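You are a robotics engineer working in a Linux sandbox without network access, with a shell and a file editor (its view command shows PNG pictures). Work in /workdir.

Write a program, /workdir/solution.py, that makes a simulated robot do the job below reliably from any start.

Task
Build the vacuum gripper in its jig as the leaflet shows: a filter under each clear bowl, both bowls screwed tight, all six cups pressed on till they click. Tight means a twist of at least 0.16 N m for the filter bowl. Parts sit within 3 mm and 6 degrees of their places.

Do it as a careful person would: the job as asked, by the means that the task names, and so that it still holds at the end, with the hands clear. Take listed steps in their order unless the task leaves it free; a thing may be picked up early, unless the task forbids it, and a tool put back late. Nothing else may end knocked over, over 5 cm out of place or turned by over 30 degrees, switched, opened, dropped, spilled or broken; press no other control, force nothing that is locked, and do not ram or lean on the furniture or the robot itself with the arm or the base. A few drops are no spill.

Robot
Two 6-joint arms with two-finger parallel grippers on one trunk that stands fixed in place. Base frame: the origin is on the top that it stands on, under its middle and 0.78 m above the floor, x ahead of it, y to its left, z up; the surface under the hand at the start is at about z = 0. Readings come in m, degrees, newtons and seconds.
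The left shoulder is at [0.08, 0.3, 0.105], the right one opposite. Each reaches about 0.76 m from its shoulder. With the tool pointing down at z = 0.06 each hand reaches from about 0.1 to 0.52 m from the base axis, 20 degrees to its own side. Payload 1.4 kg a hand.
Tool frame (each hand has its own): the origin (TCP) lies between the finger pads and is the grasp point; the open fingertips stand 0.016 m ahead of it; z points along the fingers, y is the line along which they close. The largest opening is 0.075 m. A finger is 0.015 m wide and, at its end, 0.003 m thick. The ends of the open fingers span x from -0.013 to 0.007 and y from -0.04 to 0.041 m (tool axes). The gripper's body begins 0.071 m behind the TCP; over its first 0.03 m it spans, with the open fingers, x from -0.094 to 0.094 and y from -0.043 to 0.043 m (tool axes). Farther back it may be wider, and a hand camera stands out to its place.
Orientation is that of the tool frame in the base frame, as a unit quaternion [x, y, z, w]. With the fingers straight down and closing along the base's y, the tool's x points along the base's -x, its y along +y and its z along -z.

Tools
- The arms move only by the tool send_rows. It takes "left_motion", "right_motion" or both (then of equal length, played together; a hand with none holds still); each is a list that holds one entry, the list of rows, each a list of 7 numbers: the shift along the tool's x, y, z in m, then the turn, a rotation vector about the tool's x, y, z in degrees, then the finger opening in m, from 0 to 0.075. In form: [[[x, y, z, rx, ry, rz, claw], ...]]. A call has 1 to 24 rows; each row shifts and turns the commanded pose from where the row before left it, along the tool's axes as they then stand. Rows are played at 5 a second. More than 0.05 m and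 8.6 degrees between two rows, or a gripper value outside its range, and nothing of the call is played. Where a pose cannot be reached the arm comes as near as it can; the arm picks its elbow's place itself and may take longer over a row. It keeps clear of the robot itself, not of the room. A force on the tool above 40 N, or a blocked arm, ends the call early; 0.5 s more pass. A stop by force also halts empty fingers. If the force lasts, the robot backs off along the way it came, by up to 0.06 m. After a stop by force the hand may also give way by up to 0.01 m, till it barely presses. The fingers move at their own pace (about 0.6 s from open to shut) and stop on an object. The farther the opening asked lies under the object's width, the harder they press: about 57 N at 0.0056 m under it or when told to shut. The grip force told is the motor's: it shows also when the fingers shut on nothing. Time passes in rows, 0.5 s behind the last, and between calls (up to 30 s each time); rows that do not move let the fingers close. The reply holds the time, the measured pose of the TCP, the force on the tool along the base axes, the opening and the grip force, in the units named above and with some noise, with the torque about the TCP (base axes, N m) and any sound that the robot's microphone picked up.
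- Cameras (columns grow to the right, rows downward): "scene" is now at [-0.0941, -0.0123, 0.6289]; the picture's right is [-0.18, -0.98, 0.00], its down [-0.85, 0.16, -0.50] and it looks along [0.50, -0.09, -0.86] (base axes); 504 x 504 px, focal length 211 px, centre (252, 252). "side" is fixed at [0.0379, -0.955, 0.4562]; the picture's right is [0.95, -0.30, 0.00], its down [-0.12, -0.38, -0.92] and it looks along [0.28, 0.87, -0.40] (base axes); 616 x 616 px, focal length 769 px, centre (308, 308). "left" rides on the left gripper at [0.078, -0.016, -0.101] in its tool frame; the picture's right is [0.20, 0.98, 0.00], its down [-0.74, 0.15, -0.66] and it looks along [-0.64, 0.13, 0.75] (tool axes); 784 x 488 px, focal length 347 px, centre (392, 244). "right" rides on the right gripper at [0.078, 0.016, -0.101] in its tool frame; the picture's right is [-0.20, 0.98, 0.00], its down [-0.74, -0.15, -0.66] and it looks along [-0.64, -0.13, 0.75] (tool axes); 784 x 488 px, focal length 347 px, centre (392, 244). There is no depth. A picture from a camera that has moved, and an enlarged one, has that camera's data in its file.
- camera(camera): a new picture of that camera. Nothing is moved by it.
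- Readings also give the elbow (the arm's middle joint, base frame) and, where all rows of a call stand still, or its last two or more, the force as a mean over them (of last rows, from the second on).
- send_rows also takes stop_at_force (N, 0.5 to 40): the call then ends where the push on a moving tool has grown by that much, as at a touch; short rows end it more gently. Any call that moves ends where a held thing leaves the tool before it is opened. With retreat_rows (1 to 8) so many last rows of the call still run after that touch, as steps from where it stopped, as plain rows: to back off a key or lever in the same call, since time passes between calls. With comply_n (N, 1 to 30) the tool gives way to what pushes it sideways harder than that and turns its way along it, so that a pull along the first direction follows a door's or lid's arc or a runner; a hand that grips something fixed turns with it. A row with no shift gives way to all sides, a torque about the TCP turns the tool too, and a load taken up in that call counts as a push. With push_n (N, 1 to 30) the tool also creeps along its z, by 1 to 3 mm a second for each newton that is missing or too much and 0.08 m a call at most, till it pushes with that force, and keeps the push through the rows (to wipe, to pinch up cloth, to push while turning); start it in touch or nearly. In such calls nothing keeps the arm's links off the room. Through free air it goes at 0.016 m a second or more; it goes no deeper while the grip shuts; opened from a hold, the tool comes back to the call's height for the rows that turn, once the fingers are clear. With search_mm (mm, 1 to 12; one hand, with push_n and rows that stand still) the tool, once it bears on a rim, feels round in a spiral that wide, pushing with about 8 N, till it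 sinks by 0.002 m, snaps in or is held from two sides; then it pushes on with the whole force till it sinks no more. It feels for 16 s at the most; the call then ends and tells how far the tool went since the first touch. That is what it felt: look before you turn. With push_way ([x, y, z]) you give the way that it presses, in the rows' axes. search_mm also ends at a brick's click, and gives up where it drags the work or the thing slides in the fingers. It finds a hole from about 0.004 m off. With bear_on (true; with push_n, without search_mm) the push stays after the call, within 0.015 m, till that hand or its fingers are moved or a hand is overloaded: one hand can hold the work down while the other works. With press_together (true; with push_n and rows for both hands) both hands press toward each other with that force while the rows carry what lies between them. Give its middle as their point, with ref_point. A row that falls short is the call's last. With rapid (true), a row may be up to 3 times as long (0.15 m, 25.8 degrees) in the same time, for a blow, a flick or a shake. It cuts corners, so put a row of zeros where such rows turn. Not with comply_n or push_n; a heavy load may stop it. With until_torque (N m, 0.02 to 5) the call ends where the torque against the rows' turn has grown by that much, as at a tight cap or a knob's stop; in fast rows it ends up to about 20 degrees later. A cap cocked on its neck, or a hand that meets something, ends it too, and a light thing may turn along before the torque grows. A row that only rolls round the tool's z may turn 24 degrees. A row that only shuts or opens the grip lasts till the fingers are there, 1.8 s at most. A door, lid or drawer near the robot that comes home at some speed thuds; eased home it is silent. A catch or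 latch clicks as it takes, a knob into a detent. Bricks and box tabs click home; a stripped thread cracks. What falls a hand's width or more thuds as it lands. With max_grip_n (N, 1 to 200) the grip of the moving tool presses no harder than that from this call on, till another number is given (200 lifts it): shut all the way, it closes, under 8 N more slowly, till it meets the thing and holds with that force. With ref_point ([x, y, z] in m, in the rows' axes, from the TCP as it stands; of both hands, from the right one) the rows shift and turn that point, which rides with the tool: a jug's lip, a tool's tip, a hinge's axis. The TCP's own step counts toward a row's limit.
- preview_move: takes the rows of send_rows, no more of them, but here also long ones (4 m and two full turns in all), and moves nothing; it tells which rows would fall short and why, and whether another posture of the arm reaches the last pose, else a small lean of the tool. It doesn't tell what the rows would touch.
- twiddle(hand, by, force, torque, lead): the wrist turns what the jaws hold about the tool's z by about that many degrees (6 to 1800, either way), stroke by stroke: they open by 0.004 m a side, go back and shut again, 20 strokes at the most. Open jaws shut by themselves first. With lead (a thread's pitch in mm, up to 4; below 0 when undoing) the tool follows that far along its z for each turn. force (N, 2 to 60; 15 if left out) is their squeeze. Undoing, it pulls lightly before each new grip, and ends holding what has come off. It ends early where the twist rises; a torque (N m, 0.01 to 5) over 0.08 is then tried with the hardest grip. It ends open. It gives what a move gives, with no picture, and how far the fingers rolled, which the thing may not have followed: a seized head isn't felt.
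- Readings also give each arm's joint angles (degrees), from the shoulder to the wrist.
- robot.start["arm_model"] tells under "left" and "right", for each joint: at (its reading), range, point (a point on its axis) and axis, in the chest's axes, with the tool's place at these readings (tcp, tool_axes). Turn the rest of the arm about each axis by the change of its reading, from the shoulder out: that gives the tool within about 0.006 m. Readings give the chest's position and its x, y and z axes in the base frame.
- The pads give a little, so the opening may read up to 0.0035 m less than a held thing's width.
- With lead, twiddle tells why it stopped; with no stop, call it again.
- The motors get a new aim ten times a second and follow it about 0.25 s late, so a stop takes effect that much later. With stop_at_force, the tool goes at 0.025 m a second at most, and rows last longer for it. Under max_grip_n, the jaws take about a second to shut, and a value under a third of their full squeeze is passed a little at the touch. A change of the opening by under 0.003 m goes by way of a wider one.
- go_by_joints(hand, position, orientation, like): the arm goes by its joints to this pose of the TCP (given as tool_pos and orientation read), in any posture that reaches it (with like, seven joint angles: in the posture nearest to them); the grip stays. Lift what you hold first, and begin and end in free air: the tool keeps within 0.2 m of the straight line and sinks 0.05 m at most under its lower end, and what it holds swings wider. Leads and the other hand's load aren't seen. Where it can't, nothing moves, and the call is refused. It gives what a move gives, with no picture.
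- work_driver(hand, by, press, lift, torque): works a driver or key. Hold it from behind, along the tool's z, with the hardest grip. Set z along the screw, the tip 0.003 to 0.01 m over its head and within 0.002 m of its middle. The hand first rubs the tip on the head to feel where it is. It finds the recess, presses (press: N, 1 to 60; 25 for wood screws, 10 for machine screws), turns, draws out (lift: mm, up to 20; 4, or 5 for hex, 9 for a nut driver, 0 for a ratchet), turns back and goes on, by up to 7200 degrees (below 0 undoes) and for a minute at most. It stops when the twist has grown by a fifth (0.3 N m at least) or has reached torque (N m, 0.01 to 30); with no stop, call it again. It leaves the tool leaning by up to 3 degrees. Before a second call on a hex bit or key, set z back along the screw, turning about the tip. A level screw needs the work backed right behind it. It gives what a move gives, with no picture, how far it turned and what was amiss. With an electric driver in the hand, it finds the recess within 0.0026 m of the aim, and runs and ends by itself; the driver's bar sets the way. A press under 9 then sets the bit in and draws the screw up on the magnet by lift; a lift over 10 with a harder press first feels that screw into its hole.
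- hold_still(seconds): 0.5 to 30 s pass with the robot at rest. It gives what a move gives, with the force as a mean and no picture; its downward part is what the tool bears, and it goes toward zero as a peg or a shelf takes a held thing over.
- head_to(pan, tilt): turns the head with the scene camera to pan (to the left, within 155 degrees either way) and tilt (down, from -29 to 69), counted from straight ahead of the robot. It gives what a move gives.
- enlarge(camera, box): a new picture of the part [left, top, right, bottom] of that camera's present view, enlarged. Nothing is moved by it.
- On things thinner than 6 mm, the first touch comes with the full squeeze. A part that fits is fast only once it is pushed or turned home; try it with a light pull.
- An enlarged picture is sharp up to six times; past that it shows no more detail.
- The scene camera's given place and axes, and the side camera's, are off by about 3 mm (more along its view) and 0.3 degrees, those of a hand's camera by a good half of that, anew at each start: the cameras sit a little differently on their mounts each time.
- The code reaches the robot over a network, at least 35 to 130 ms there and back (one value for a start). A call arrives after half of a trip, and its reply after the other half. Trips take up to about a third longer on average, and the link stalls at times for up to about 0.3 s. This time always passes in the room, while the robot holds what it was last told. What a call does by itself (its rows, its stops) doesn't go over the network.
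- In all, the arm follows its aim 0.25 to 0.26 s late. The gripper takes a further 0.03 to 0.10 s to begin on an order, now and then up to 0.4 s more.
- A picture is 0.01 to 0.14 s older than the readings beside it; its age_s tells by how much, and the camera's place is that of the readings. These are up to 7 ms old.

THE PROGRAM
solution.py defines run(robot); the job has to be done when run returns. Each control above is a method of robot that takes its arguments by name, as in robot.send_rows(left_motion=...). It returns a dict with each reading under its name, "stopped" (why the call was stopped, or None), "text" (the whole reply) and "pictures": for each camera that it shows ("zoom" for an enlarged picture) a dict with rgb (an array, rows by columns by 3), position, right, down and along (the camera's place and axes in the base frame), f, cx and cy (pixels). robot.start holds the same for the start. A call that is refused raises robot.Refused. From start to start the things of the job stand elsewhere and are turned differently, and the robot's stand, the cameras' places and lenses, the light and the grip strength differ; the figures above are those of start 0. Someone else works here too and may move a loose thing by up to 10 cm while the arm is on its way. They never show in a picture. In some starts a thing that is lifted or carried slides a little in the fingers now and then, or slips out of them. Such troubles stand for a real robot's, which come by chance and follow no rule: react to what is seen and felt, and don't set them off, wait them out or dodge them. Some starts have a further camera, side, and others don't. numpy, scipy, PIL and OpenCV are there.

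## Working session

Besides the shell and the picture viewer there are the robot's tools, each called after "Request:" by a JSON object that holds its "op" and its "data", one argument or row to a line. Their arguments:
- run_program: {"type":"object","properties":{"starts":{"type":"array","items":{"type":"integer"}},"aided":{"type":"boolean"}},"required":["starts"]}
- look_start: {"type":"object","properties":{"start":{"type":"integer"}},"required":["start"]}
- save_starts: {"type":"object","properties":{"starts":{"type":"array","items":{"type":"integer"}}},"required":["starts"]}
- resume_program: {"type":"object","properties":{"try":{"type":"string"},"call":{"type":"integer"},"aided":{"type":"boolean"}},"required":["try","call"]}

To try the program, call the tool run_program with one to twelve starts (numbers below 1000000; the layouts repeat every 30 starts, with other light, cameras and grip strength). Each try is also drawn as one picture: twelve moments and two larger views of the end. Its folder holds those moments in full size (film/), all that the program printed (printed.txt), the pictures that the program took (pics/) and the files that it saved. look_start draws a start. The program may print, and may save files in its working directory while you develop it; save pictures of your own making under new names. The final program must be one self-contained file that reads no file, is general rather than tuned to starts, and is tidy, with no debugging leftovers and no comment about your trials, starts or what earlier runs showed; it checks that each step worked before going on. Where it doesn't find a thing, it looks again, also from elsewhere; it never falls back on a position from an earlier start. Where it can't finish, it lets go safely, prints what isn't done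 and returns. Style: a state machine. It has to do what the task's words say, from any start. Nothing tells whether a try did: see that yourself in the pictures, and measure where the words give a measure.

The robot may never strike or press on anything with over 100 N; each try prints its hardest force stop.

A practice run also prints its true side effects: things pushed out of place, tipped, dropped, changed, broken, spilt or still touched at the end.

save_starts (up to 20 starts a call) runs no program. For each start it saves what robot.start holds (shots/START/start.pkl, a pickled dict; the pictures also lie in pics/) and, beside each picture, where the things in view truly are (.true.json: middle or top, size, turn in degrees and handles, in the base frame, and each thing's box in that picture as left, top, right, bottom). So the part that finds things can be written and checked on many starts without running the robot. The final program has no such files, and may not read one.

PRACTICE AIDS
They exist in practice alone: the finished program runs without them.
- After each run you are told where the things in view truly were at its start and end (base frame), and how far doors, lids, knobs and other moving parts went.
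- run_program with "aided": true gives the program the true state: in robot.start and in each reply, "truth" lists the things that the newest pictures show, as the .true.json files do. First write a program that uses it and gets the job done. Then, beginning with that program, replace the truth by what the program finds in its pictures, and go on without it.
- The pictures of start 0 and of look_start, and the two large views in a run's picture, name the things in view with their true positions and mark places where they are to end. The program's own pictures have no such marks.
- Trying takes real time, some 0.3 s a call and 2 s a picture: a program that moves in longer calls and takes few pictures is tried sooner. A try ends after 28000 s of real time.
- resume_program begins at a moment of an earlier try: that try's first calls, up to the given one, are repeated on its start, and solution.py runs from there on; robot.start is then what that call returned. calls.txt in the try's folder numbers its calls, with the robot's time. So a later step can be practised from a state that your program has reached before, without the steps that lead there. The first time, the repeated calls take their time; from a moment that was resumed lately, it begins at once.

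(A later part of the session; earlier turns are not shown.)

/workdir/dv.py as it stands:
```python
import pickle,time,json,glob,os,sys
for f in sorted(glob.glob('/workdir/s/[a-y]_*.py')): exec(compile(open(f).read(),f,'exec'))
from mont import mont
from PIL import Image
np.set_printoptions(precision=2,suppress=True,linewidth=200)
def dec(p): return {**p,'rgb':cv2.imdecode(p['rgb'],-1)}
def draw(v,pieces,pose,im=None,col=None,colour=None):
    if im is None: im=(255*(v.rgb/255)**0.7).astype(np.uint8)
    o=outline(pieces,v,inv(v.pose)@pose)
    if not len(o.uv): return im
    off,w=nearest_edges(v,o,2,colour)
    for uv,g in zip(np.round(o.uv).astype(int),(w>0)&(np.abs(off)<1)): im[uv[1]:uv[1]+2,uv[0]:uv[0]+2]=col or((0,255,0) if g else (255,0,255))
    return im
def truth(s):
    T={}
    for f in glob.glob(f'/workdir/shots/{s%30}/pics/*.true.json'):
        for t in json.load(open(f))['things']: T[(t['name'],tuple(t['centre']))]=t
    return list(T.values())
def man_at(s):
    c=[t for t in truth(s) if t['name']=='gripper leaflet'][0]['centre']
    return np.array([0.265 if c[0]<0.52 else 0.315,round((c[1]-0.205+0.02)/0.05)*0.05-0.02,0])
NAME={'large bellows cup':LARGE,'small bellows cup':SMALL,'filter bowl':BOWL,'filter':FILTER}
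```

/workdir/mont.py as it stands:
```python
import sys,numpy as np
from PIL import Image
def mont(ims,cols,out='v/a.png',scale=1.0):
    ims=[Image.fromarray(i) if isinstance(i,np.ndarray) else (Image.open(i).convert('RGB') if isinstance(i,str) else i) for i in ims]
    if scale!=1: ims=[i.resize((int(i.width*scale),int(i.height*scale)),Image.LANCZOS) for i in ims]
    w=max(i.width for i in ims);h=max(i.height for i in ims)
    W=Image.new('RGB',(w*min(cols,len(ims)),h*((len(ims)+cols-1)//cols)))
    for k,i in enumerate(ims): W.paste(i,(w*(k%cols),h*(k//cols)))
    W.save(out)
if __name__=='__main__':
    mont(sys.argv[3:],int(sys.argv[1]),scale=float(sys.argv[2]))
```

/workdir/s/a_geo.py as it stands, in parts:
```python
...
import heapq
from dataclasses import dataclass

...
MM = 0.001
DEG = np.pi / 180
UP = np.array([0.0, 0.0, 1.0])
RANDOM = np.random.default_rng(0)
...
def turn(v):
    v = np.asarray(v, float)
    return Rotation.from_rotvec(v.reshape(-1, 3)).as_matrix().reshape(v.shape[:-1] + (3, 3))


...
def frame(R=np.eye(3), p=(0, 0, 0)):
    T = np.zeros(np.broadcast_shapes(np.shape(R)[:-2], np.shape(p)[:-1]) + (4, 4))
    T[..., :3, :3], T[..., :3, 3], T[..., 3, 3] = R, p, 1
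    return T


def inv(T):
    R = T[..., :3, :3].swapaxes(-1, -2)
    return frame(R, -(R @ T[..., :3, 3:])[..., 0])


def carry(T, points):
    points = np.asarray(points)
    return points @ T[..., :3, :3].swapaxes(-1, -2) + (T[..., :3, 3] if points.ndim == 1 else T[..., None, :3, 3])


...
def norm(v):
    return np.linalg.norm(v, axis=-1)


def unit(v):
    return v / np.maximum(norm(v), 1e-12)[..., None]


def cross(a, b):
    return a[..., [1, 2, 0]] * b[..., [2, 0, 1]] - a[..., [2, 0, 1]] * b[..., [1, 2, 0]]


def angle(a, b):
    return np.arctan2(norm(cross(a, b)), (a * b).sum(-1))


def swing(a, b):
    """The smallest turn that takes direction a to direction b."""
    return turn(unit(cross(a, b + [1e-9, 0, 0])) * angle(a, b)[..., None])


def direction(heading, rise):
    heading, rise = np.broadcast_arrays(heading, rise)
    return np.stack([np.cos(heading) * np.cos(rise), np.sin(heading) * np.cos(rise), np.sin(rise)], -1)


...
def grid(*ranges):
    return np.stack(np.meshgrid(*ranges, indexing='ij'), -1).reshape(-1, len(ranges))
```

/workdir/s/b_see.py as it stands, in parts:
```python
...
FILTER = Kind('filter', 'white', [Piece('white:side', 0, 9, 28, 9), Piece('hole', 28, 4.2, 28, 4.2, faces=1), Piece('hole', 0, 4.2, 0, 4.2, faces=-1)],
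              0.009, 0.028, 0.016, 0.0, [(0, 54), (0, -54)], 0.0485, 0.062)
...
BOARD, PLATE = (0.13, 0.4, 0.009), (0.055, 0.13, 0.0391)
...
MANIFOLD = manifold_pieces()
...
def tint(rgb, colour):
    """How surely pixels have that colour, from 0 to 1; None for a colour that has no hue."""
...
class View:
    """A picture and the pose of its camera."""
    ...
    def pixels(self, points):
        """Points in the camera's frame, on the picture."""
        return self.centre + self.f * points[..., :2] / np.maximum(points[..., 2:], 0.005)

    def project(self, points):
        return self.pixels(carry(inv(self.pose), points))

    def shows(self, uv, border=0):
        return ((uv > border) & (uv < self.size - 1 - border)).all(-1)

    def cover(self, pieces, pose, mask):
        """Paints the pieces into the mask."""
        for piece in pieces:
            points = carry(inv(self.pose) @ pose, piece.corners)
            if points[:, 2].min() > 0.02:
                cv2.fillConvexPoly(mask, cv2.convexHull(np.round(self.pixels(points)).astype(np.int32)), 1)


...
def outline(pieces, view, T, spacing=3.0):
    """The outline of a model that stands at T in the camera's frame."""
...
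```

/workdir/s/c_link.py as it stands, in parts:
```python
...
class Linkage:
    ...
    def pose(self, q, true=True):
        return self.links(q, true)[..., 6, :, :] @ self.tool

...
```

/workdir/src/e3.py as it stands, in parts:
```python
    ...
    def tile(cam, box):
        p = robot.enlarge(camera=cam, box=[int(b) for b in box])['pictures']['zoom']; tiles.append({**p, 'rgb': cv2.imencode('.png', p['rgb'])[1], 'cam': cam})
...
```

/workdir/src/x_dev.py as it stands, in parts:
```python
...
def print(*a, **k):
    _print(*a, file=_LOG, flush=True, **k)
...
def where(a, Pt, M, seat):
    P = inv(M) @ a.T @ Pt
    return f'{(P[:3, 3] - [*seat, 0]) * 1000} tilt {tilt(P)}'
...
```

View /workdir/v/a.png

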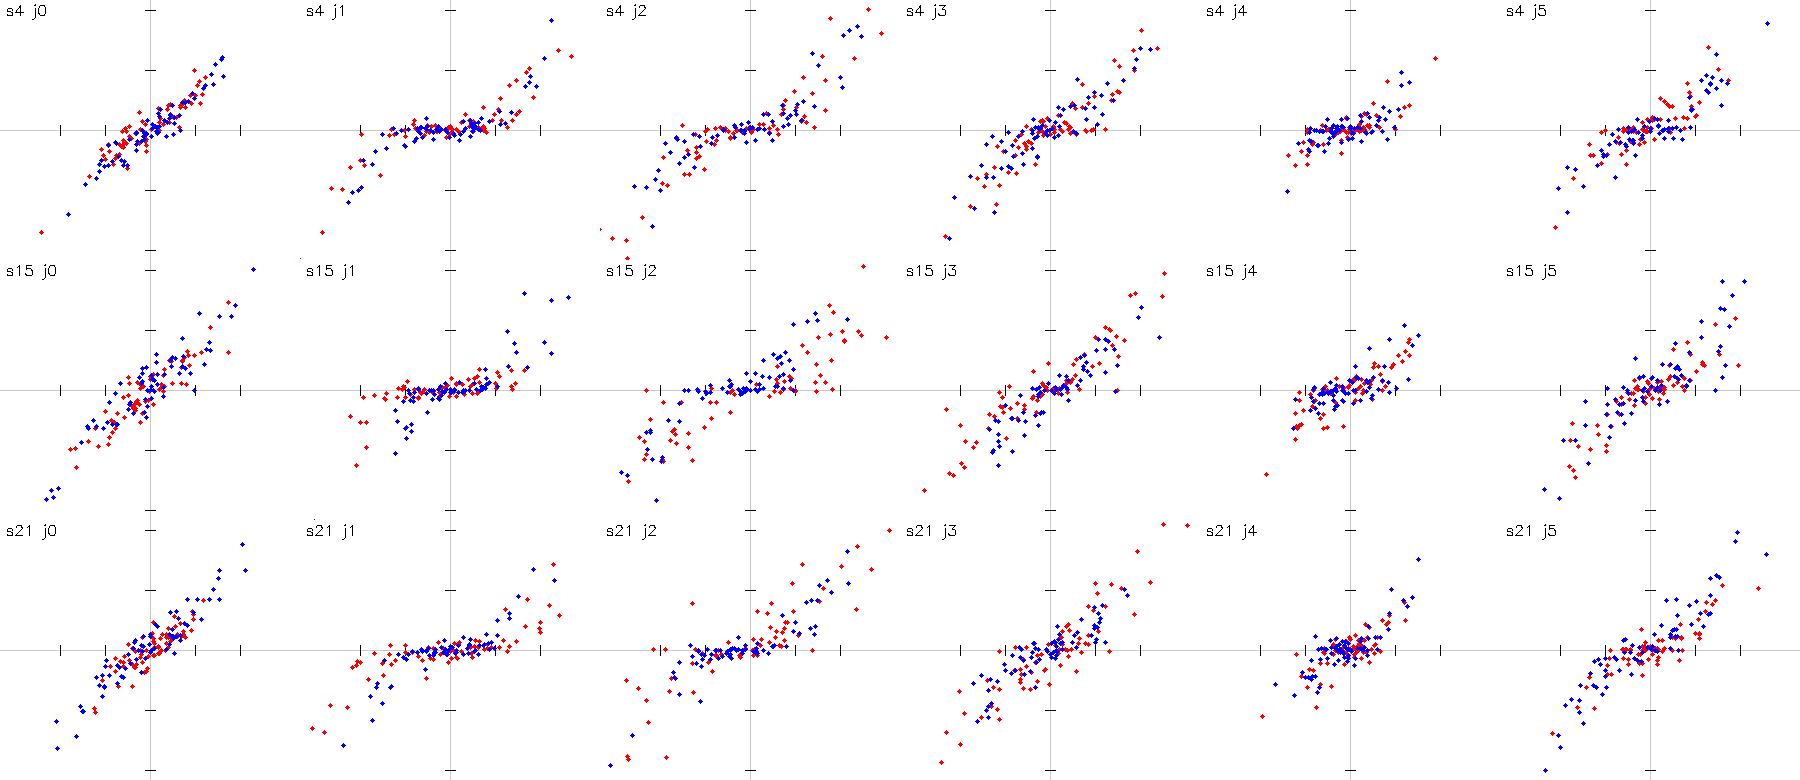

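```bash
cd /workdir && cat > s/d_find.py <<'E'


# ---------------------------------------------------------------- finding parts

@dataclass(eq=False)
class Part:
    kind: Kind
    pose: np.ndarray
    score: float = 1.0

    @property
    def centre(self):
        return carry(self.pose, self.kind.middle)

    @property
    def axis(self):
        return self.pose[:3, 2]


def posed(kind, centre, axis):
    return frame(swing(UP, axis), centre - axis * kind.height / 2)


def rest_height(kind, axis):
    """How high the part's middle lies over what it rests on."""
    corners = np.vstack([piece.corners for piece in kind.pieces])
    rim = np.unique(np.c_[norm(corners[:, :2]), corners[:, 2] - kind.height / 2].round(5), axis=0)
    return (norm(axis[..., :2])[..., None] * rim[:, 0] - axis[..., 2:] * rim[:, 1]).max(-1)


def rest_axes(kind, headings):
    """The ways a part can rest: upright, on its head, or on its side."""
    lying = direction(np.arange(headings) * 2 * np.pi / headings, kind.lean)
    return np.vstack([UP, lying[:headings // 2]] if kind is FILTER else [UP, -UP, lying])


@cache
def silhouettes(kind, count=48):
    """Edge points about the part's middle, with their tangents, as seen from each 5 degrees off its axis."""
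    camera = View(dict(rgb=np.zeros((360, 360, 3)), right=[1, 0, 0], down=[0, 1, 0], along=UP, position=[0, 0, 0], f=1000, cx=180, cy=180))
    table = []
    for slant in np.arange(37) * 5 * DEG:
        R = turn([0, slant - np.pi, 0])
        line = outline(kind.pieces, camera, inv(frame(R, kind.middle - 0.2 * R[:, 2])))
        picks = np.linspace(0, len(line.points) - 1, count).astype(int)
        table.append([line.points[picks] - kind.middle, line.tangents[picks]])
    return np.array(table, np.float32)


class Scanner:
    """Rates how well a picture shows parts at many poses at once."""
    WAYS, SPREADS = 12, np.array([0, 1, 2, 4, 7, 11, 16, 24])

    def __init__(self, view):
        self.view = view
        self.hidden = np.zeros(view.size[::-1], np.uint8)
        self.tints = {colour: tint(view.rgb, colour) for colour in ('blue', 'red', 'brass')}
        light = np.log(cv2.GaussianBlur(view.rgb, (0, 0), 0.6) + 25)
        gx, gy = cv2.Sobel(light, -1, 1, 0) / 8, cv2.Sobel(light, -1, 0, 1) / 8
        double = (gx * gx - gy * gy).mean(2), (2 * gx * gy).mean(2)
        power, way = np.hypot(*double), np.arctan2(*double[::-1])
        crest = np.sqrt(power / (cv2.dilate(power, np.ones((5, 5))) + 1e-9))
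        self.strength = power / (power + 0.025 ** 2) * crest
        ways = [(255 * self.strength * np.maximum(np.cos(way - 2 * np.pi * i / self.WAYS), 0) ** 3).astype(np.uint8) for i in range(self.WAYS)]
        self.edges = np.array([[cv2.dilate(one, cv2.getStructuringElement(cv2.MORPH_ELLIPSE, (2 * r + 1,) * 2)) for one in ways] for r in self.SPREADS])

    def at(self, image, uv):
        uv = np.clip(uv + 0.5, 0, self.view.size - 1).astype(int)
        return image[uv[..., 1], uv[..., 0]]

    def hue(self, kind, uv):
        if kind.colour in self.tints:
            return self.at(self.tints[kind.colour], uv)
        return 1 - np.max([self.at(image, uv) for image in self.tints.values()], 0)

    def rate(self, kind, centres, axes, tolerance):
        view = self.view
        c = carry(inv(view.pose), centres).astype(np.float32)
        a = (axes @ view.pose[:3, :3]).astype(np.float32)
        aside = unit(cross(c, a) + np.float32(1e-9))
        basis = np.stack([cross(aside, a), aside, a], 1)
        shape = silhouettes(kind)[np.round(angle(a, -c) / (5 * DEG)).astype(int)] @ basis[:, None]
        points, tangents = shape[:, 0] + c[:, None], shape[:, 1]
        along = tangents[..., :2] * points[..., 2:] - points[..., :2] * tangents[..., 2:]
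        way = np.round(np.arctan2(along[..., 0], -along[..., 1]) * self.WAYS / np.pi).astype(int) % self.WAYS
        level = np.abs(self.SPREADS - tolerance * view.f / np.maximum(c[:, 2:], 0.02)).argmin(1)
        uv, inner = view.pixels(points), view.pixels(0.75 * shape[:, 0, ::3] + c[:, None])
        x, y = np.moveaxis(np.clip(uv + 0.5, 0, view.size - 1).astype(int), -1, 0)
        edges = np.where(view.shows(uv) & (self.hidden[y, x] == 0), self.edges[level[:, None], way, y, x] / 255, 0.25).mean(1)
        hue = np.where(self.at(self.hidden, inner) == 0, self.hue(kind, inner), 0.6).mean(1)
        return edges * np.minimum(hue / 0.75, 1)

    def refine(self, kind, centres, axes, shift, tilt, floor=None, tries=48):
        """Improves each guess by ever finer random steps. With a floor, the parts stay resting on it."""
        rows = np.arange(len(centres))
        for scale in (1, 0.7, 0.5, 0.35, 0.25, 0.15):
            steps = RANDOM.normal(size=(2, len(rows), tries, 3)) * scale
            steps[:, :, 0] = 0
            c = (centres[:, None] + steps[0] * shift).reshape(-1, 3)
            a = unit(axes[:, None] + cross(steps[1] * tilt, axes[:, None])).reshape(-1, 3)
            if floor is not None:
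                c[:, 2] = np.repeat(floor, tries) + rest_height(kind, a)
            scores = self.rate(kind, c, a, 0.8 * scale * np.max(shift)).reshape(-1, tries)
            best = rows * tries + scores.argmax(1)
            centres, axes = c[best], a[best]
        return centres, axes, self.rate(kind, centres, axes, 0.6 * MM)

    def guesses(self, kind, spots, keep=30):
        """The likeliest resting poses of that kind over these points of the floor."""
        uv = self.view.project(spots + UP * kind.radius)
        busy = cv2.dilate(cv2.blur(self.strength, (9, 9)), np.ones((25, 25)))
        spots = spots[self.view.shows(uv) & (self.hue(kind, uv) > 0.3) & (self.at(busy, uv) > 0.12)]
        found = []
        for axis in rest_axes(kind, 16) if len(spots) else []:
            centres = spots + UP * rest_height(kind, axis)
            scores = self.rate(kind, centres, np.tile(axis, (len(spots), 1)), 3 * MM)
            for _ in range(keep if abs(axis[2]) > 0.5 else keep // 4):
                i = scores.argmax()
                if scores[i] > 0.4:
                    found.append(np.r_[centres[i], axis, spots[i, 2]])
                scores[norm(centres - centres[i]) < 0.012] = 0
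        if not found:
            return []
        found = np.array(found)
        centres, axes, scores = self.refine(kind, found[:, :3], found[:, 3:6], 2.5 * MM, [1 * DEG, 1 * DEG, 8 * DEG], found[:, 6], 24)
        return [Part(kind, posed(kind, c, a), s) for c, a, s in zip(centres, axes, scores) if s > SURE]

    def rate_part(self, part):
        return self.rate(part.kind, part.centre[None], part.axis[None], 0.6 * MM)[0]

    def parts(self, spots):
        """The parts that rest on these points of the floor; each hides what lies behind it."""
        found = []
        for part in sorted((part for kind in KINDS for part in self.guesses(kind, spots)), key=lambda part: -part.score):
            part.score = self.rate_part(part)
            if part.score > SURE and all(norm(part.centre - other.centre) > 0.7 * (part.kind.radius + other.kind.radius) for other in found):
                found.append(part)
                self.view.cover(part.kind.pieces, part.pose, self.hidden)
        return found
E
sed -i 's/^from dataclasses import dataclass/from dataclasses import dataclass\nfrom functools import cache/' s/a_geo.py
cat > /tmp/t.py <<'E'
exec(open('/workdir/dv.py').read())
SURE=0.33
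ims=[]
for s in (4,15,21):
    M=man_at(s);TR=[t for t in truth(s) if t['name'] in NAME]
    for p in pickle.load(open(f'runs/006_start{s}/log.pkl','rb'))['tiles'][1:]:
        t0=time.time();v=View(dec(p));sc=Scanner(v);v.cover(MANIFOLD,frame(p=M),sc.hidden)
        g=grid(np.arange(.12,.62,.005),np.arange(-.7,.45,.005));d=np.abs(g-M[:2])
        z=np.where((d<PLATE[:2]).all(1),PLATE[2],np.where((d<BOARD[:2]).all(1),BOARD[2],0));sp=np.c_[g,z]
        sp=sp[~((g[:,0]>M[0]+.138)&(np.abs(g[:,1]-M[1]-.205)<.22))]
        t1=time.time();ps=sc.parts(sp);im=None;out=[]
        for q in ps:
            e=min([(norm(q.centre-t['centre']),t['tilt']) for t in TR if NAME[t['name']] is q.kind])
            out.append(f"{q.kind.name[0]} {q.score:.2f} {'ok' if e[0]<.012 else 'FALSE'} {e[0]*1000:.0f} {angle(q.axis,UP)/DEG:.0f}")
            im=draw(v,q.kind.pieces,q.pose,im)
        print(s,'%.1f %.1f'%(t1-t0,time.time()-t1),out);ims.append(im if im is not None else v.rgb.astype(np.uint8))
mont(ims,4,scale=.9)
E
python /tmp/t.py
```

```text
4 0.3 1.1 ['l 0.79 ok 2 2', 'l 0.75 ok 3 0', 'l 0.75 ok 3 3', 'b 0.72 ok 3 1', 's 0.71 ok 3 0', 'f 0.66 ok 2 1', 'f 0.57 FALSE 193 90', 'f 0.40 FALSE 186 90', 'f 0.53 FALSE 214 88', 'f 0.50 FALSE 104 90', 'f 0.50 FALSE 98 91', 'f 0.49 FALSE 175 89', 'f 0.41 FALSE 250 91', 'f 0.39 FALSE 51 87', 'f 0.38 FALSE 329 92', 'f 0.33 FALSE 350 90', 'b 0.35 FALSE 180 90', 'b 0.33 FALSE 241 94']
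4 0.3 1.1 ['b 0.67 ok 12 1', 'f 0.66 ok 2 2', 'f 0.63 FALSE 201 92', 'b 0.63 ok 3 1', 'f 0.61 ok 3 0', 'f 0.56 FALSE 104 91', 'f 0.50 FALSE 188 88', 'f 0.50 FALSE 133 90', 'f 0.49 FALSE 98 89', 'f 0.40 FALSE 148 89', 'b 0.46 FALSE 198 92', 'f 0.41 FALSE 136 90', 'f 0.37 FALSE 183 0', 'b 0.39 FALSE 142 2', 'f 0.35 FALSE 169 90']
4 0.2 1.3 ['s 0.75 ok 5 1', 'l 0.66 ok 5 86', 'b 0.66 ok 11 2', 'f 0.56 FALSE 201 90', 'f 0.52 FALSE 188 91', 'f 0.48 FALSE 312 88', 'b 0.44 FALSE 122 90', 'f 0.44 FALSE 443 90', 'f 0.36 FALSE 267 92', 'f 0.41 FALSE 427 91', 'f 0.40 FALSE 204 1', 'f 0.39 FALSE 440 90', 'f 0.39 FALSE 341 89', 'f 0.37 FALSE 132 89', 'b 0.36 FALSE 278 88', 'f 0.36 FALSE 414 91']
4 0.2 1.2 ['f 0.50 FALSE 598 91', 'f 0.48 FALSE 443 90', 'f 0.47 FALSE 607 91', 'f 0.35 FALSE 591 3', 'f 0.46 FALSE 589 91', 'f 0.35 FALSE 616 3', 'f 0.48 FALSE 418 89', 'f 0.45 FALSE 660 3', 'f 0.42 FALSE 557 91', 'f 0.42 FALSE 585 89', 'f 0.38 FALSE 699 89', 'b 0.35 FALSE 508 178', 'f 0.35 FALSE 591 1', 'f 0.36 FALSE 468 91']
15 0.2 0.9 ['l 0.79 ok 9 1', 'l 0.77 ok 7 3', 'l 0.76 ok 9 1', 's 0.71 ok 8 3', 'f 0.57 FALSE 271 91', 'f 0.34 FALSE 281 89', 'f 0.50 FALSE 251 91', 'f 0.48 FALSE 442 88', 'b 0.37 FALSE 371 89', 'f 0.44 FALSE 413 92', 'f 0.42 FALSE 292 3', 'f 0.39 FALSE 340 89', 'f 0.34 FALSE 353 88', 'b 0.35 FALSE 558 90', 'f 0.39 FALSE 273 88']
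15 0.2 1.0 ['f 0.68 FALSE 157 88', 'b 0.66 ok 6 0', 's 0.64 ok 5 88', 'f 0.64 ok 7 2', 'f 0.58 FALSE 265 91', 'b 0.50 FALSE 174 90', 'f 0.41 FALSE 256 90', 'l 0.50 FALSE 13 4', 'b 0.34 FALSE 189 89', 'f 0.52 FALSE 237 87', 'f 0.46 FALSE 207 89', 's 0.43 ok 12 2', 'f 0.42 FALSE 173 87', 'f 0.37 FALSE 222 90', 'b 0.37 FALSE 80 90', 'f 0.35 FALSE 225 89', 'f 0.34 FALSE 260 1', 'f 0.33 FALSE 162 2']
15 0.2 1.4 ['l 0.79 FALSE 12 1', 'b 0.69 ok 6 1', 'b 0.69 ok 11 2', 's 0.68 ok 5 87', 'f 0.59 FALSE 250 91', 'f 0.52 FALSE 324 89', 'f 0.51 FALSE 239 92', 'b 0.50 FALSE 189 92', 'b 0.41 FALSE 174 90', 'f 0.44 FALSE 203 2', 'f 0.44 FALSE 281 92', 'f 0.34 FALSE 337 92', 'f 0.42 FALSE 275 90', 'f 0.43 FALSE 242 89', 'b 0.42 FALSE 310 0', 'f 0.39 FALSE 232 88', 'f 0.41 FALSE 311 89', 'b 0.34 FALSE 247 90', 'f 0.34 FALSE 329 90']
15 0.2 1.3 ['l 0.80 ok 5 3', 'f 0.67 ok 4 2', 'f 0.57 FALSE 127 88', 'f 0.51 FALSE 152 88', 'f 0.50 FALSE 374 90', 'f 0.49 FALSE 282 90', 'f 0.45 FALSE 275 90', 'f 0.45 FALSE 365 89', 'f 0.35 FALSE 150 92', 'f 0.44 FALSE 276 88', 'f 0.43 FALSE 390 90', 'b 0.34 FALSE 361 90', 'f 0.43 FALSE 311 89', 'f 0.39 FALSE 164 1', 'b 0.34 FALSE 276 88', 'b 0.39 FALSE 472 179', 'f 0.37 FALSE 384 91', 'b 0.38 FALSE 309 1', 'f 0.38 FALSE 291 91', 'b 0.37 FALSE 304 89', 'b 0.36 FALSE 460 90', 'f 0.35 FALSE 196 1', 'b 0.35 FALSE 345 2', 'b 0.34 FALSE 472 85']
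21 0.2 1.2 ['l 0.78 ok 10 1', 'l 0.76 ok 11 2', 'l 0.76 ok 10 1', 's 0.75 ok 11 1', 'f 0.64 FALSE 489 89', 'f 0.50 FALSE 471 90', 'f 0.44 FALSE 456 91', 'f 0.54 FALSE 534 90', 'f 0.44 FALSE 510 89', 'f 0.50 FALSE 556 91', 'f 0.46 FALSE 685 89', 'f 0.34 FALSE 699 88', 'b 0.42 FALSE 624 90', 'f 0.45 FALSE 573 89', 'b 0.33 FALSE 311 91', 'f 0.38 FALSE 553 92', 'f 0.34 FALSE 446 90', 'b 0.34 FALSE 659 177', 'f 0.34 FALSE 577 1']
21 0.2 1.0 ['l 0.80 ok 11 1', 'l 0.79 ok 10 1', 'l 0.76 ok 9 2', 'b 0.70 ok 9 4', 'f 0.70 FALSE 325 90', 'f 0.63 FALSE 481 87', 'f 0.38 FALSE 471 91', 'f 0.50 FALSE 446 89', 'f 0.51 FALSE 77 93', 'f 0.51 FALSE 107 90', 'f 0.39 FALSE 85 90', 'f 0.37 FALSE 121 1', 'f 0.49 FALSE 315 88', 'b 0.34 FALSE 311 91', 'f 0.43 FALSE 501 91', 'b 0.39 FALSE 244 88', 'f 0.41 FALSE 52 91', 'b 0.36 FALSE 153 90']
21 0.2 1.4 ['f 0.84 ok 9 91', 'l 0.77 ok 10 2', 'b 0.70 ok 9 1', 'b 0.68 ok 9 1', 'f 0.54 FALSE 84 90', 'f 0.52 FALSE 206 89', 'f 0.46 FALSE 104 1', 'f 0.42 FALSE 74 1', 'b 0.48 FALSE 295 92', 'b 0.42 FALSE 276 90', 'f 0.46 FALSE 232 90', 'f 0.45 FALSE 140 89', 'f 0.42 FALSE 52 88', 'f 0.38 FALSE 119 89', 'f 0.43 FALSE 208 91', 'b 0.36 FALSE 303 3', 'b 0.39 FALSE 245 92', 'f 0.36 FALSE 104 89', 'f 0.35 FALSE 275 91', 'b 0.36 FALSE 175 90', 'f 0.34 FALSE 225 91', 'b 0.34 FALSE 279 1']
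21 0.2 1.3 ['s 0.78 FALSE 19 1', 'f 0.76 ok 9 1', 'b 0.71 ok 9 1', 'f 0.58 FALSE 135 89', 'f 0.49 FALSE 332 92', 'f 0.47 FALSE 162 89', 'f 0.45 FALSE 234 90', 'f 0.45 FALSE 273 89', 'f 0.43 FALSE 315 90', 'f 0.41 FALSE 160 89', 'f 0.34 FALSE 350 3', 'f 0.33 FALSE 369 2', 'b 0.37 FALSE 222 2', 'b 0.37 FALSE 292 179', 'f 0.34 FALSE 201 2']
```

```bash
cd /workdir; ls; ls s src runs; wc -l s/*.py; cat s/a_geo.py s/b_see.py
```

```text
all.txt
cal9.pkl
dev0.py
dev1.py
dv.py
mont.py
pics
runs
s
shots
solution.py
src
start0
t1.py
t2.py
t3.py
t4.py
t5.py
t6.py
t7.py
t8.py
t9.py
v
runs:
003_start3
004_start3
005_start9
006_start15
006_start21
006_start4
007_start28
008_start28
009_start28
010_start28
011_start0
012_start28
013_start35
013_start47
013_start48
013_start49
013_start50
013_start55

s:
a_geo.py
b_see.py
c_link.py
d_find.py

src:
a_base.py
e1.py
e10.py
e2.py
e3.py
e4.py
e5.py
e6.py
e7.py
e8.py
e9.py
kin0.py
mov0.py
vis0.py
x_arm.py
x_dev.py
   90 s/a_geo.py
  204 s/b_see.py
   87 s/c_link.py
  139 s/d_find.py
  520 total
"""Builds the vacuum gripper in its jig: two filters, two bowls screwed tight, six cups clicked on.

The head camera finds the manifold and the loose parts. Each arm learns its true geometry from its own
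camera's views of the manifold. Every part is measured before it is gripped and again in the fingers,
and every step is checked by sight, sound or feel. The state machine is the class Job, at the end.
"""
import heapq
from dataclasses import dataclass
from functools import cache

import cv2
import numpy as np
from scipy.spatial.transform import Rotation

MM = 0.001
DEG = np.pi / 180
UP = np.array([0.0, 0.0, 1.0])
RANDOM = np.random.default_rng(0)


# ---------------------------------------------------------------- frames (all of these work on stacks too)

def turn(v):
    v = np.asarray(v, float)
    return Rotation.from_rotvec(v.reshape(-1, 3)).as_matrix().reshape(v.shape[:-1] + (3, 3))


def turn_of(R):
    return Rotation.from_matrix(R.reshape(-1, 3, 3)).as_rotvec().reshape(R.shape[:-1])


def frame(R=np.eye(3), p=(0, 0, 0)):
    T = np.zeros(np.broadcast_shapes(np.shape(R)[:-2], np.shape(p)[:-1]) + (4, 4))
    T[..., :3, :3], T[..., :3, 3], T[..., 3, 3] = R, p, 1
    return T


def inv(T):
    R = T[..., :3, :3].swapaxes(-1, -2)
    return frame(R, -(R @ T[..., :3, 3:])[..., 0])


def carry(T, points):
    points = np.asarray(points)
    return points @ T[..., :3, :3].swapaxes(-1, -2) + (T[..., :3, 3] if points.ndim == 1 else T[..., None, :3, 3])


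def shifted(T, d):
    return frame(T[..., :3, :3], T[..., :3, 3] + d)


def gap(A, B):
    """The shift and the turn, in the outer axes, that bring frame A to frame B."""
    return np.concatenate([B[..., :3, 3] - A[..., :3, 3], turn_of(B[..., :3, :3] @ A[..., :3, :3].swapaxes(-1, -2))], -1)


def norm(v):
    return np.linalg.norm(v, axis=-1)


def unit(v):
    return v / np.maximum(norm(v), 1e-12)[..., None]


def cross(a, b):
    return a[..., [1, 2, 0]] * b[..., [2, 0, 1]] - a[..., [2, 0, 1]] * b[..., [1, 2, 0]]


def angle(a, b):
    return np.arctan2(norm(cross(a, b)), (a * b).sum(-1))


def swing(a, b):
    """The smallest turn that takes direction a to direction b."""
    return turn(unit(cross(a, b + [1e-9, 0, 0])) * angle(a, b)[..., None])


def direction(heading, rise):
    heading, rise = np.broadcast_arrays(heading, rise)
    return np.stack([np.cos(heading) * np.cos(rise), np.sin(heading) * np.cos(rise), np.sin(rise)], -1)


def attitude(yaw, pitch):
    """The tool pointing down with its camera looking towards yaw; pitch swings the fingers that way."""
    x, z = -direction(yaw, pitch), direction(yaw, np.subtract(pitch, np.pi / 2))
    return np.stack([x, cross(z, x), z], -1)


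def grid(*ranges):
    return np.stack(np.meshgrid(*ranges, indexing='ij'), -1).reshape(-1, len(ranges))


# ---------------------------------------------------------------- the kit, as round or six-sided pieces

class Piece:
    """An upright frustum, given in mm. One with no height is a hole's mouth, seen only from the way it faces."""

    def __init__(self, stuff, z0, r0, z1, r1, xy=(0, 0), sides=36, faces=0):
        self.stuff, self.faces = stuff, faces
        self.xy, self.z = np.array(xy) * MM, (z0 * MM, z1 * MM)
        ring = direction(np.arange(sides) * 2 * np.pi / sides, 0.0)
        self.corners = (np.vstack([ring * r0 + UP * z0, ring * r1 + UP * z1]) + [*xy, 0]) * MM


def cup_pieces(colour, neck, waist, fold, lip, hole):
    pieces = [Piece(colour + ':neck', 0, neck, 11.2, neck), Piece(colour + ':lip', 28.8, waist, 33.3, lip),
              Piece(colour + ':rim', 33.3, lip, 34, lip), Piece('hole', 29.6, hole, 29.6, hole, faces=1),
              Piece('hole', 0, hole, 0, hole, faces=-1)]
    for name, foot, z, top, below in ((':low', 11.2, 15.9, 20.1, neck), (':high', 20.1, 24.4, 28.8, waist)):
        pieces += [Piece(colour + name, foot, below, z - 0.5, fold), Piece(colour + name, z - 0.5, fold, z + 0.5, fold),
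                   Piece(colour + name, z + 0.5, fold, top, waist)]
    return pieces


@dataclass(eq=False)
class Kind:
    """A sort of loose part. Its frame has the origin in its foot and z along its axis. Heights of seats are over the table."""
    name: str
    colour: str
    pieces: list
    radius: float
    height: float
    hold: float
    lean: float
    seats: list
    seated: float
    mouth: float

    @property
    def middle(self):
        return UP * self.height / 2


FILTER = Kind('filter', 'white', [Piece('white:side', 0, 9, 28, 9), Piece('hole', 28, 4.2, 28, 4.2, faces=1), Piece('hole', 0, 4.2, 0, 4.2, faces=-1)],
              0.009, 0.028, 0.016, 0.0, [(0, 54), (0, -54)], 0.0485, 0.062)
BOWL = Kind('bowl', 'clear', [Piece('black', 0, 16.3, 11.4, 16.3), Piece('clear', 11.4, 15.45, 40.8, 15.45), Piece('clear', 40.8, 15.45, 44, 12.8)],
            0.0163, 0.044, 0.027, 0.0, [(0, 54), (0, -54)], 0.039, 0.077)
SMALL = Kind('small cup', 'red', cup_pieces('red', 7, 8.2, 11.45, 12.5, 3.25), 0.0125, 0.034, 0.022, 3 * DEG,
             [(36, 0), (-36, 0)], 0.073, 0.083)
LARGE = Kind('large cup', 'blue', cup_pieces('blue', 9, 11.7, 16.45, 18, 4.5), 0.018, 0.034, 0.022, 4.5 * DEG,
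             [(36, 108), (36, -108), (-36, 108), (-36, -108)], 0.073, 0.083)
KINDS = [FILTER, BOWL, SMALL, LARGE]
BOARD, PLATE = (0.13, 0.4, 0.009), (0.055, 0.13, 0.0391)


def manifold_pieces():
    pieces = []
    for kind, neck, barb, tip in ((SMALL, 2.4, 3, 1.7), (LARGE, 3.7, 4.2, 2.95)):
        for xy in kind.seats:
            pieces += [Piece('brass', 39.1, 8.5, 45, 8.5, xy, 6), Piece('steel', 45, 5.4, 68, 5.4, xy), Piece('brass', 68, 8.5, 73, 8.5, xy, 6),
                       Piece('brass', 73, neck, 78, neck, xy), Piece('brass', 78, barb, 83, tip, xy)]
    for xy in FILTER.seats:
        pieces += [Piece('brass', 39.1, 11.25, 48.4, 11.25, xy), Piece('brass', 48.4, 3.4, 62, 3.4, xy)]
    return pieces


MANIFOLD = manifold_pieces()


# ---------------------------------------------------------------- laying models on pictures

def tint(rgb, colour):
    """How surely pixels have that colour, from 0 to 1; None for a colour that has no hue."""
    r, g, b = rgb[..., 0], rgb[..., 1], rgb[..., 2]
    if colour == 'brass':
        return np.clip((g - b) / (g + b + 20) * 2.2 - 0.3, 0, 1) * np.clip((g / (r + 1) - 0.48) * 10, 0, 1)
    if colour == 'blue':
        return np.clip((b - r) / (b + r + 20) * 4 - 0.6, 0, 1)
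    if colour == 'red':
        return np.clip((r - g) / (r + g + 20) * 6 - 0.7, 0, 1)
    return None


def sample(image, uv):
    flat = uv.reshape(-1, uv.shape[-2], 2).astype(np.float32)
    return cv2.remap(image, flat, None, cv2.INTER_LINEAR, borderMode=cv2.BORDER_REPLICATE).reshape(uv.shape[:-1] + image.shape[2:])


class View:
    """A picture and the pose of its camera."""

    def __init__(self, picture, pose=None):
        self.rgb = cv2.GaussianBlur(np.asarray(picture['rgb'])[..., :3].astype(np.float32), (0, 0), 0.8)
        axes = np.array([picture['right'], picture['down'], picture['along']], float).T
        self.pose = frame(turn(turn_of(axes)), picture['position']) if pose is None else pose
        self.f, self.centre = float(picture['f']), np.array([picture['cx'], picture['cy']]) - 0.5
        self.size = np.array(self.rgb.shape[1::-1])

    def pixels(self, points):
        """Points in the camera's frame, on the picture."""
        return self.centre + self.f * points[..., :2] / np.maximum(points[..., 2:], 0.005)

    def project(self, points):
        return self.pixels(carry(inv(self.pose), points))

    def shows(self, uv, border=0):
        return ((uv > border) & (uv < self.size - 1 - border)).all(-1)

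    def cover(self, pieces, pose, mask):
        """Paints the pieces into the mask."""
        for piece in pieces:
            points = carry(inv(self.pose) @ pose, piece.corners)
            if points[:, 2].min() > 0.02:
                cv2.fillConvexPoly(mask, cv2.convexHull(np.round(self.pixels(points)).astype(np.int32)), 1)


@dataclass
class Outline:
    """Points on a model's visible edges: in its own frame with their tangents, and on the picture with their normals."""
    points: np.ndarray
    tangents: np.ndarray
    uv: np.ndarray
    normals: np.ndarray
    colours: np.ndarray


def outline(pieces, view, T, spacing=3.0):
    """The outline of a model that stands at T in the camera's frame."""
    eye = inv(T)[:3, 3]
    order = sorted(pieces, key=lambda p: (-round(float(norm(p.xy - eye[:2])), 5), abs(p.faces), -max(p.z[0] - eye[2], eye[2] - p.z[1], 0)))
    canvas = np.full(view.size[::-1], len(order), np.uint8)
    found = [(np.zeros((0, 3)), np.zeros((0, 3)), np.zeros((0, 2)), np.zeros(0, int))]
    for i, piece in enumerate(order):
        corners = carry(T, piece.corners)
        if corners[:, 2].min() < 0.02 or (piece.faces and piece.faces * unit(eye - UP * piece.z[0])[2] < 0.45):
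            continue
        uv = view.pixels(corners)
        a = cv2.convexHull(uv.astype(np.float32), returnPoints=False)[:, 0]
        b = np.roll(a, -1)
        cv2.fillConvexPoly(canvas, np.round(uv[a] * 16).astype(np.int32), i, shift=4)
        sides, run = uv[b] - uv[a], np.r_[0, np.cumsum(norm(uv[b] - uv[a]))]
        steps = np.arange(spacing / 2, run[-1], spacing)
        k = np.searchsorted(run, steps) - 1
        along = (piece.corners[b] - piece.corners[a])[k]
        points = piece.corners[a[k]] + along * ((steps - run[k]) / np.diff(run)[k])[:, None]
        found.append((points, unit(along), unit(sides[k, ::-1] * [1, -1]), np.full(len(k), i)))
    points, tangents, normals, owner = (np.concatenate(column) for column in zip(*found))
    uv = view.pixels(carry(T, points))

    def beside(distance):
        at = np.clip(np.round(uv + distance * normals), 0, view.size - 1).astype(int)
        return canvas[at[:, 1], at[:, 0]]

    stuff = np.array([piece.stuff for piece in order] + [''])
    colour = np.array([name.split(':')[0] for name in stuff])
    keep = view.shows(uv, 5) & (stuff[beside(-1.2)] == stuff[owner]) & (stuff[beside(1.8)] != stuff[owner]) & (stuff[beside(3)] != stuff[owner])
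    keep &= (beside(1.8) < owner) | (beside(1.8) == len(order))
    colours = np.where(colour[beside(2.5)] == colour[owner], 'fold', colour[owner])
    return Outline(points[keep], tangents[keep], uv[keep], normals[keep], colours[keep])


def nearest_edges(view, line, reach, colour):
    """How far out along each normal the picture's edge lies, and how sure that is."""
    steps = np.arange(-reach - 3, reach + 3.01, 0.5)
    across = line.uv[:, None] + steps[:, None] * line.normals[:, None]
    aside = (line.normals[:, ::-1] * [-1, 1])[:, None]
    profile = sum(sample(view.rgb, across + side * aside) for side in (-1, 0, 1)) / 3
    light = np.log(profile + 25)
    slope = norm(light[:, 7:-5] - light[:, 5:-7])
    steps = steps[6:-6]
    worth = slope / (slope + 0.06) * np.exp(-0.5 * (steps / (1.2 * reach)) ** 2)
    worth[:, 1:-1] *= (slope[:, 1:-1] >= slope[:, :-2]) & (slope[:, 1:-1] > slope[:, 2:])
    worth[:, [0, -1]] = 0
    if colour:
        hue = tint(profile, colour)
        worth *= np.clip(hue[:, 2:-10] - hue[:, 10:-2], 0, 1) * (line.colours == colour)[:, None]
    i, k = np.arange(len(worth)), np.clip(worth.argmax(1), 1, len(steps) - 2)
    a, b, c = slope[i, k - 1], slope[i, k], slope[i, k + 1]
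    return steps[k] + 0.25 * np.clip((a - c) / np.minimum(a - 2 * b + c, -1e-9), -1, 1), worth[i, k] * (worth[i, k] > 0.12)


def fit(pieces, view, pose, slack, reaches=(4, 3, 2, 2), colour=None, pivot=np.zeros(3)):
    """Pulls a model's pose on to the picture's edges. slack is how far it may shift along and turn about
    the base axes. Returns the pose, and which of the outline's points lie on an edge."""
    first, hits = pose, np.zeros(1, bool)
    for reach in reaches:
        line = outline(pieces, view, inv(view.pose) @ pose)
        if len(line.uv) < 20:
            break
        offsets, weights = nearest_edges(view, line, reach, colour)
        goals = (line.uv * line.normals).sum(1) + offsets
        for step in range(4):
            points, centre = carry(pose, line.points), carry(pose, pivot)
            seen = carry(inv(view.pose), points)
            miss = goals - (view.pixels(seen) * line.normals).sum(1)
            pull = view.f / seen[:, 2:] * np.c_[line.normals, -(line.normals * seen[:, :2]).sum(1) / seen[:, 2]] @ view.pose[:3, :3].T
            J = np.c_[pull, cross(points - centre, pull)]
            scale = max(0.6, reach * 0.5 * 0.7 ** step)
            W, prior = weights / (1 + (miss / scale) ** 2), (2 * scale / np.asarray(slack)) ** 2
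            back = np.r_[carry(first, pivot) - centre, gap(pose, first)[3:]]
            move = np.linalg.solve(J.T @ (J * W[:, None]) + np.diag(prior), J.T @ (W * miss) + prior * back)
            pose = frame(turn(move[3:]), centre + move[:3]) @ shifted(pose, -centre)
        hits = (weights > 0) & (np.abs(miss) < 1)
    return pose, hits
```

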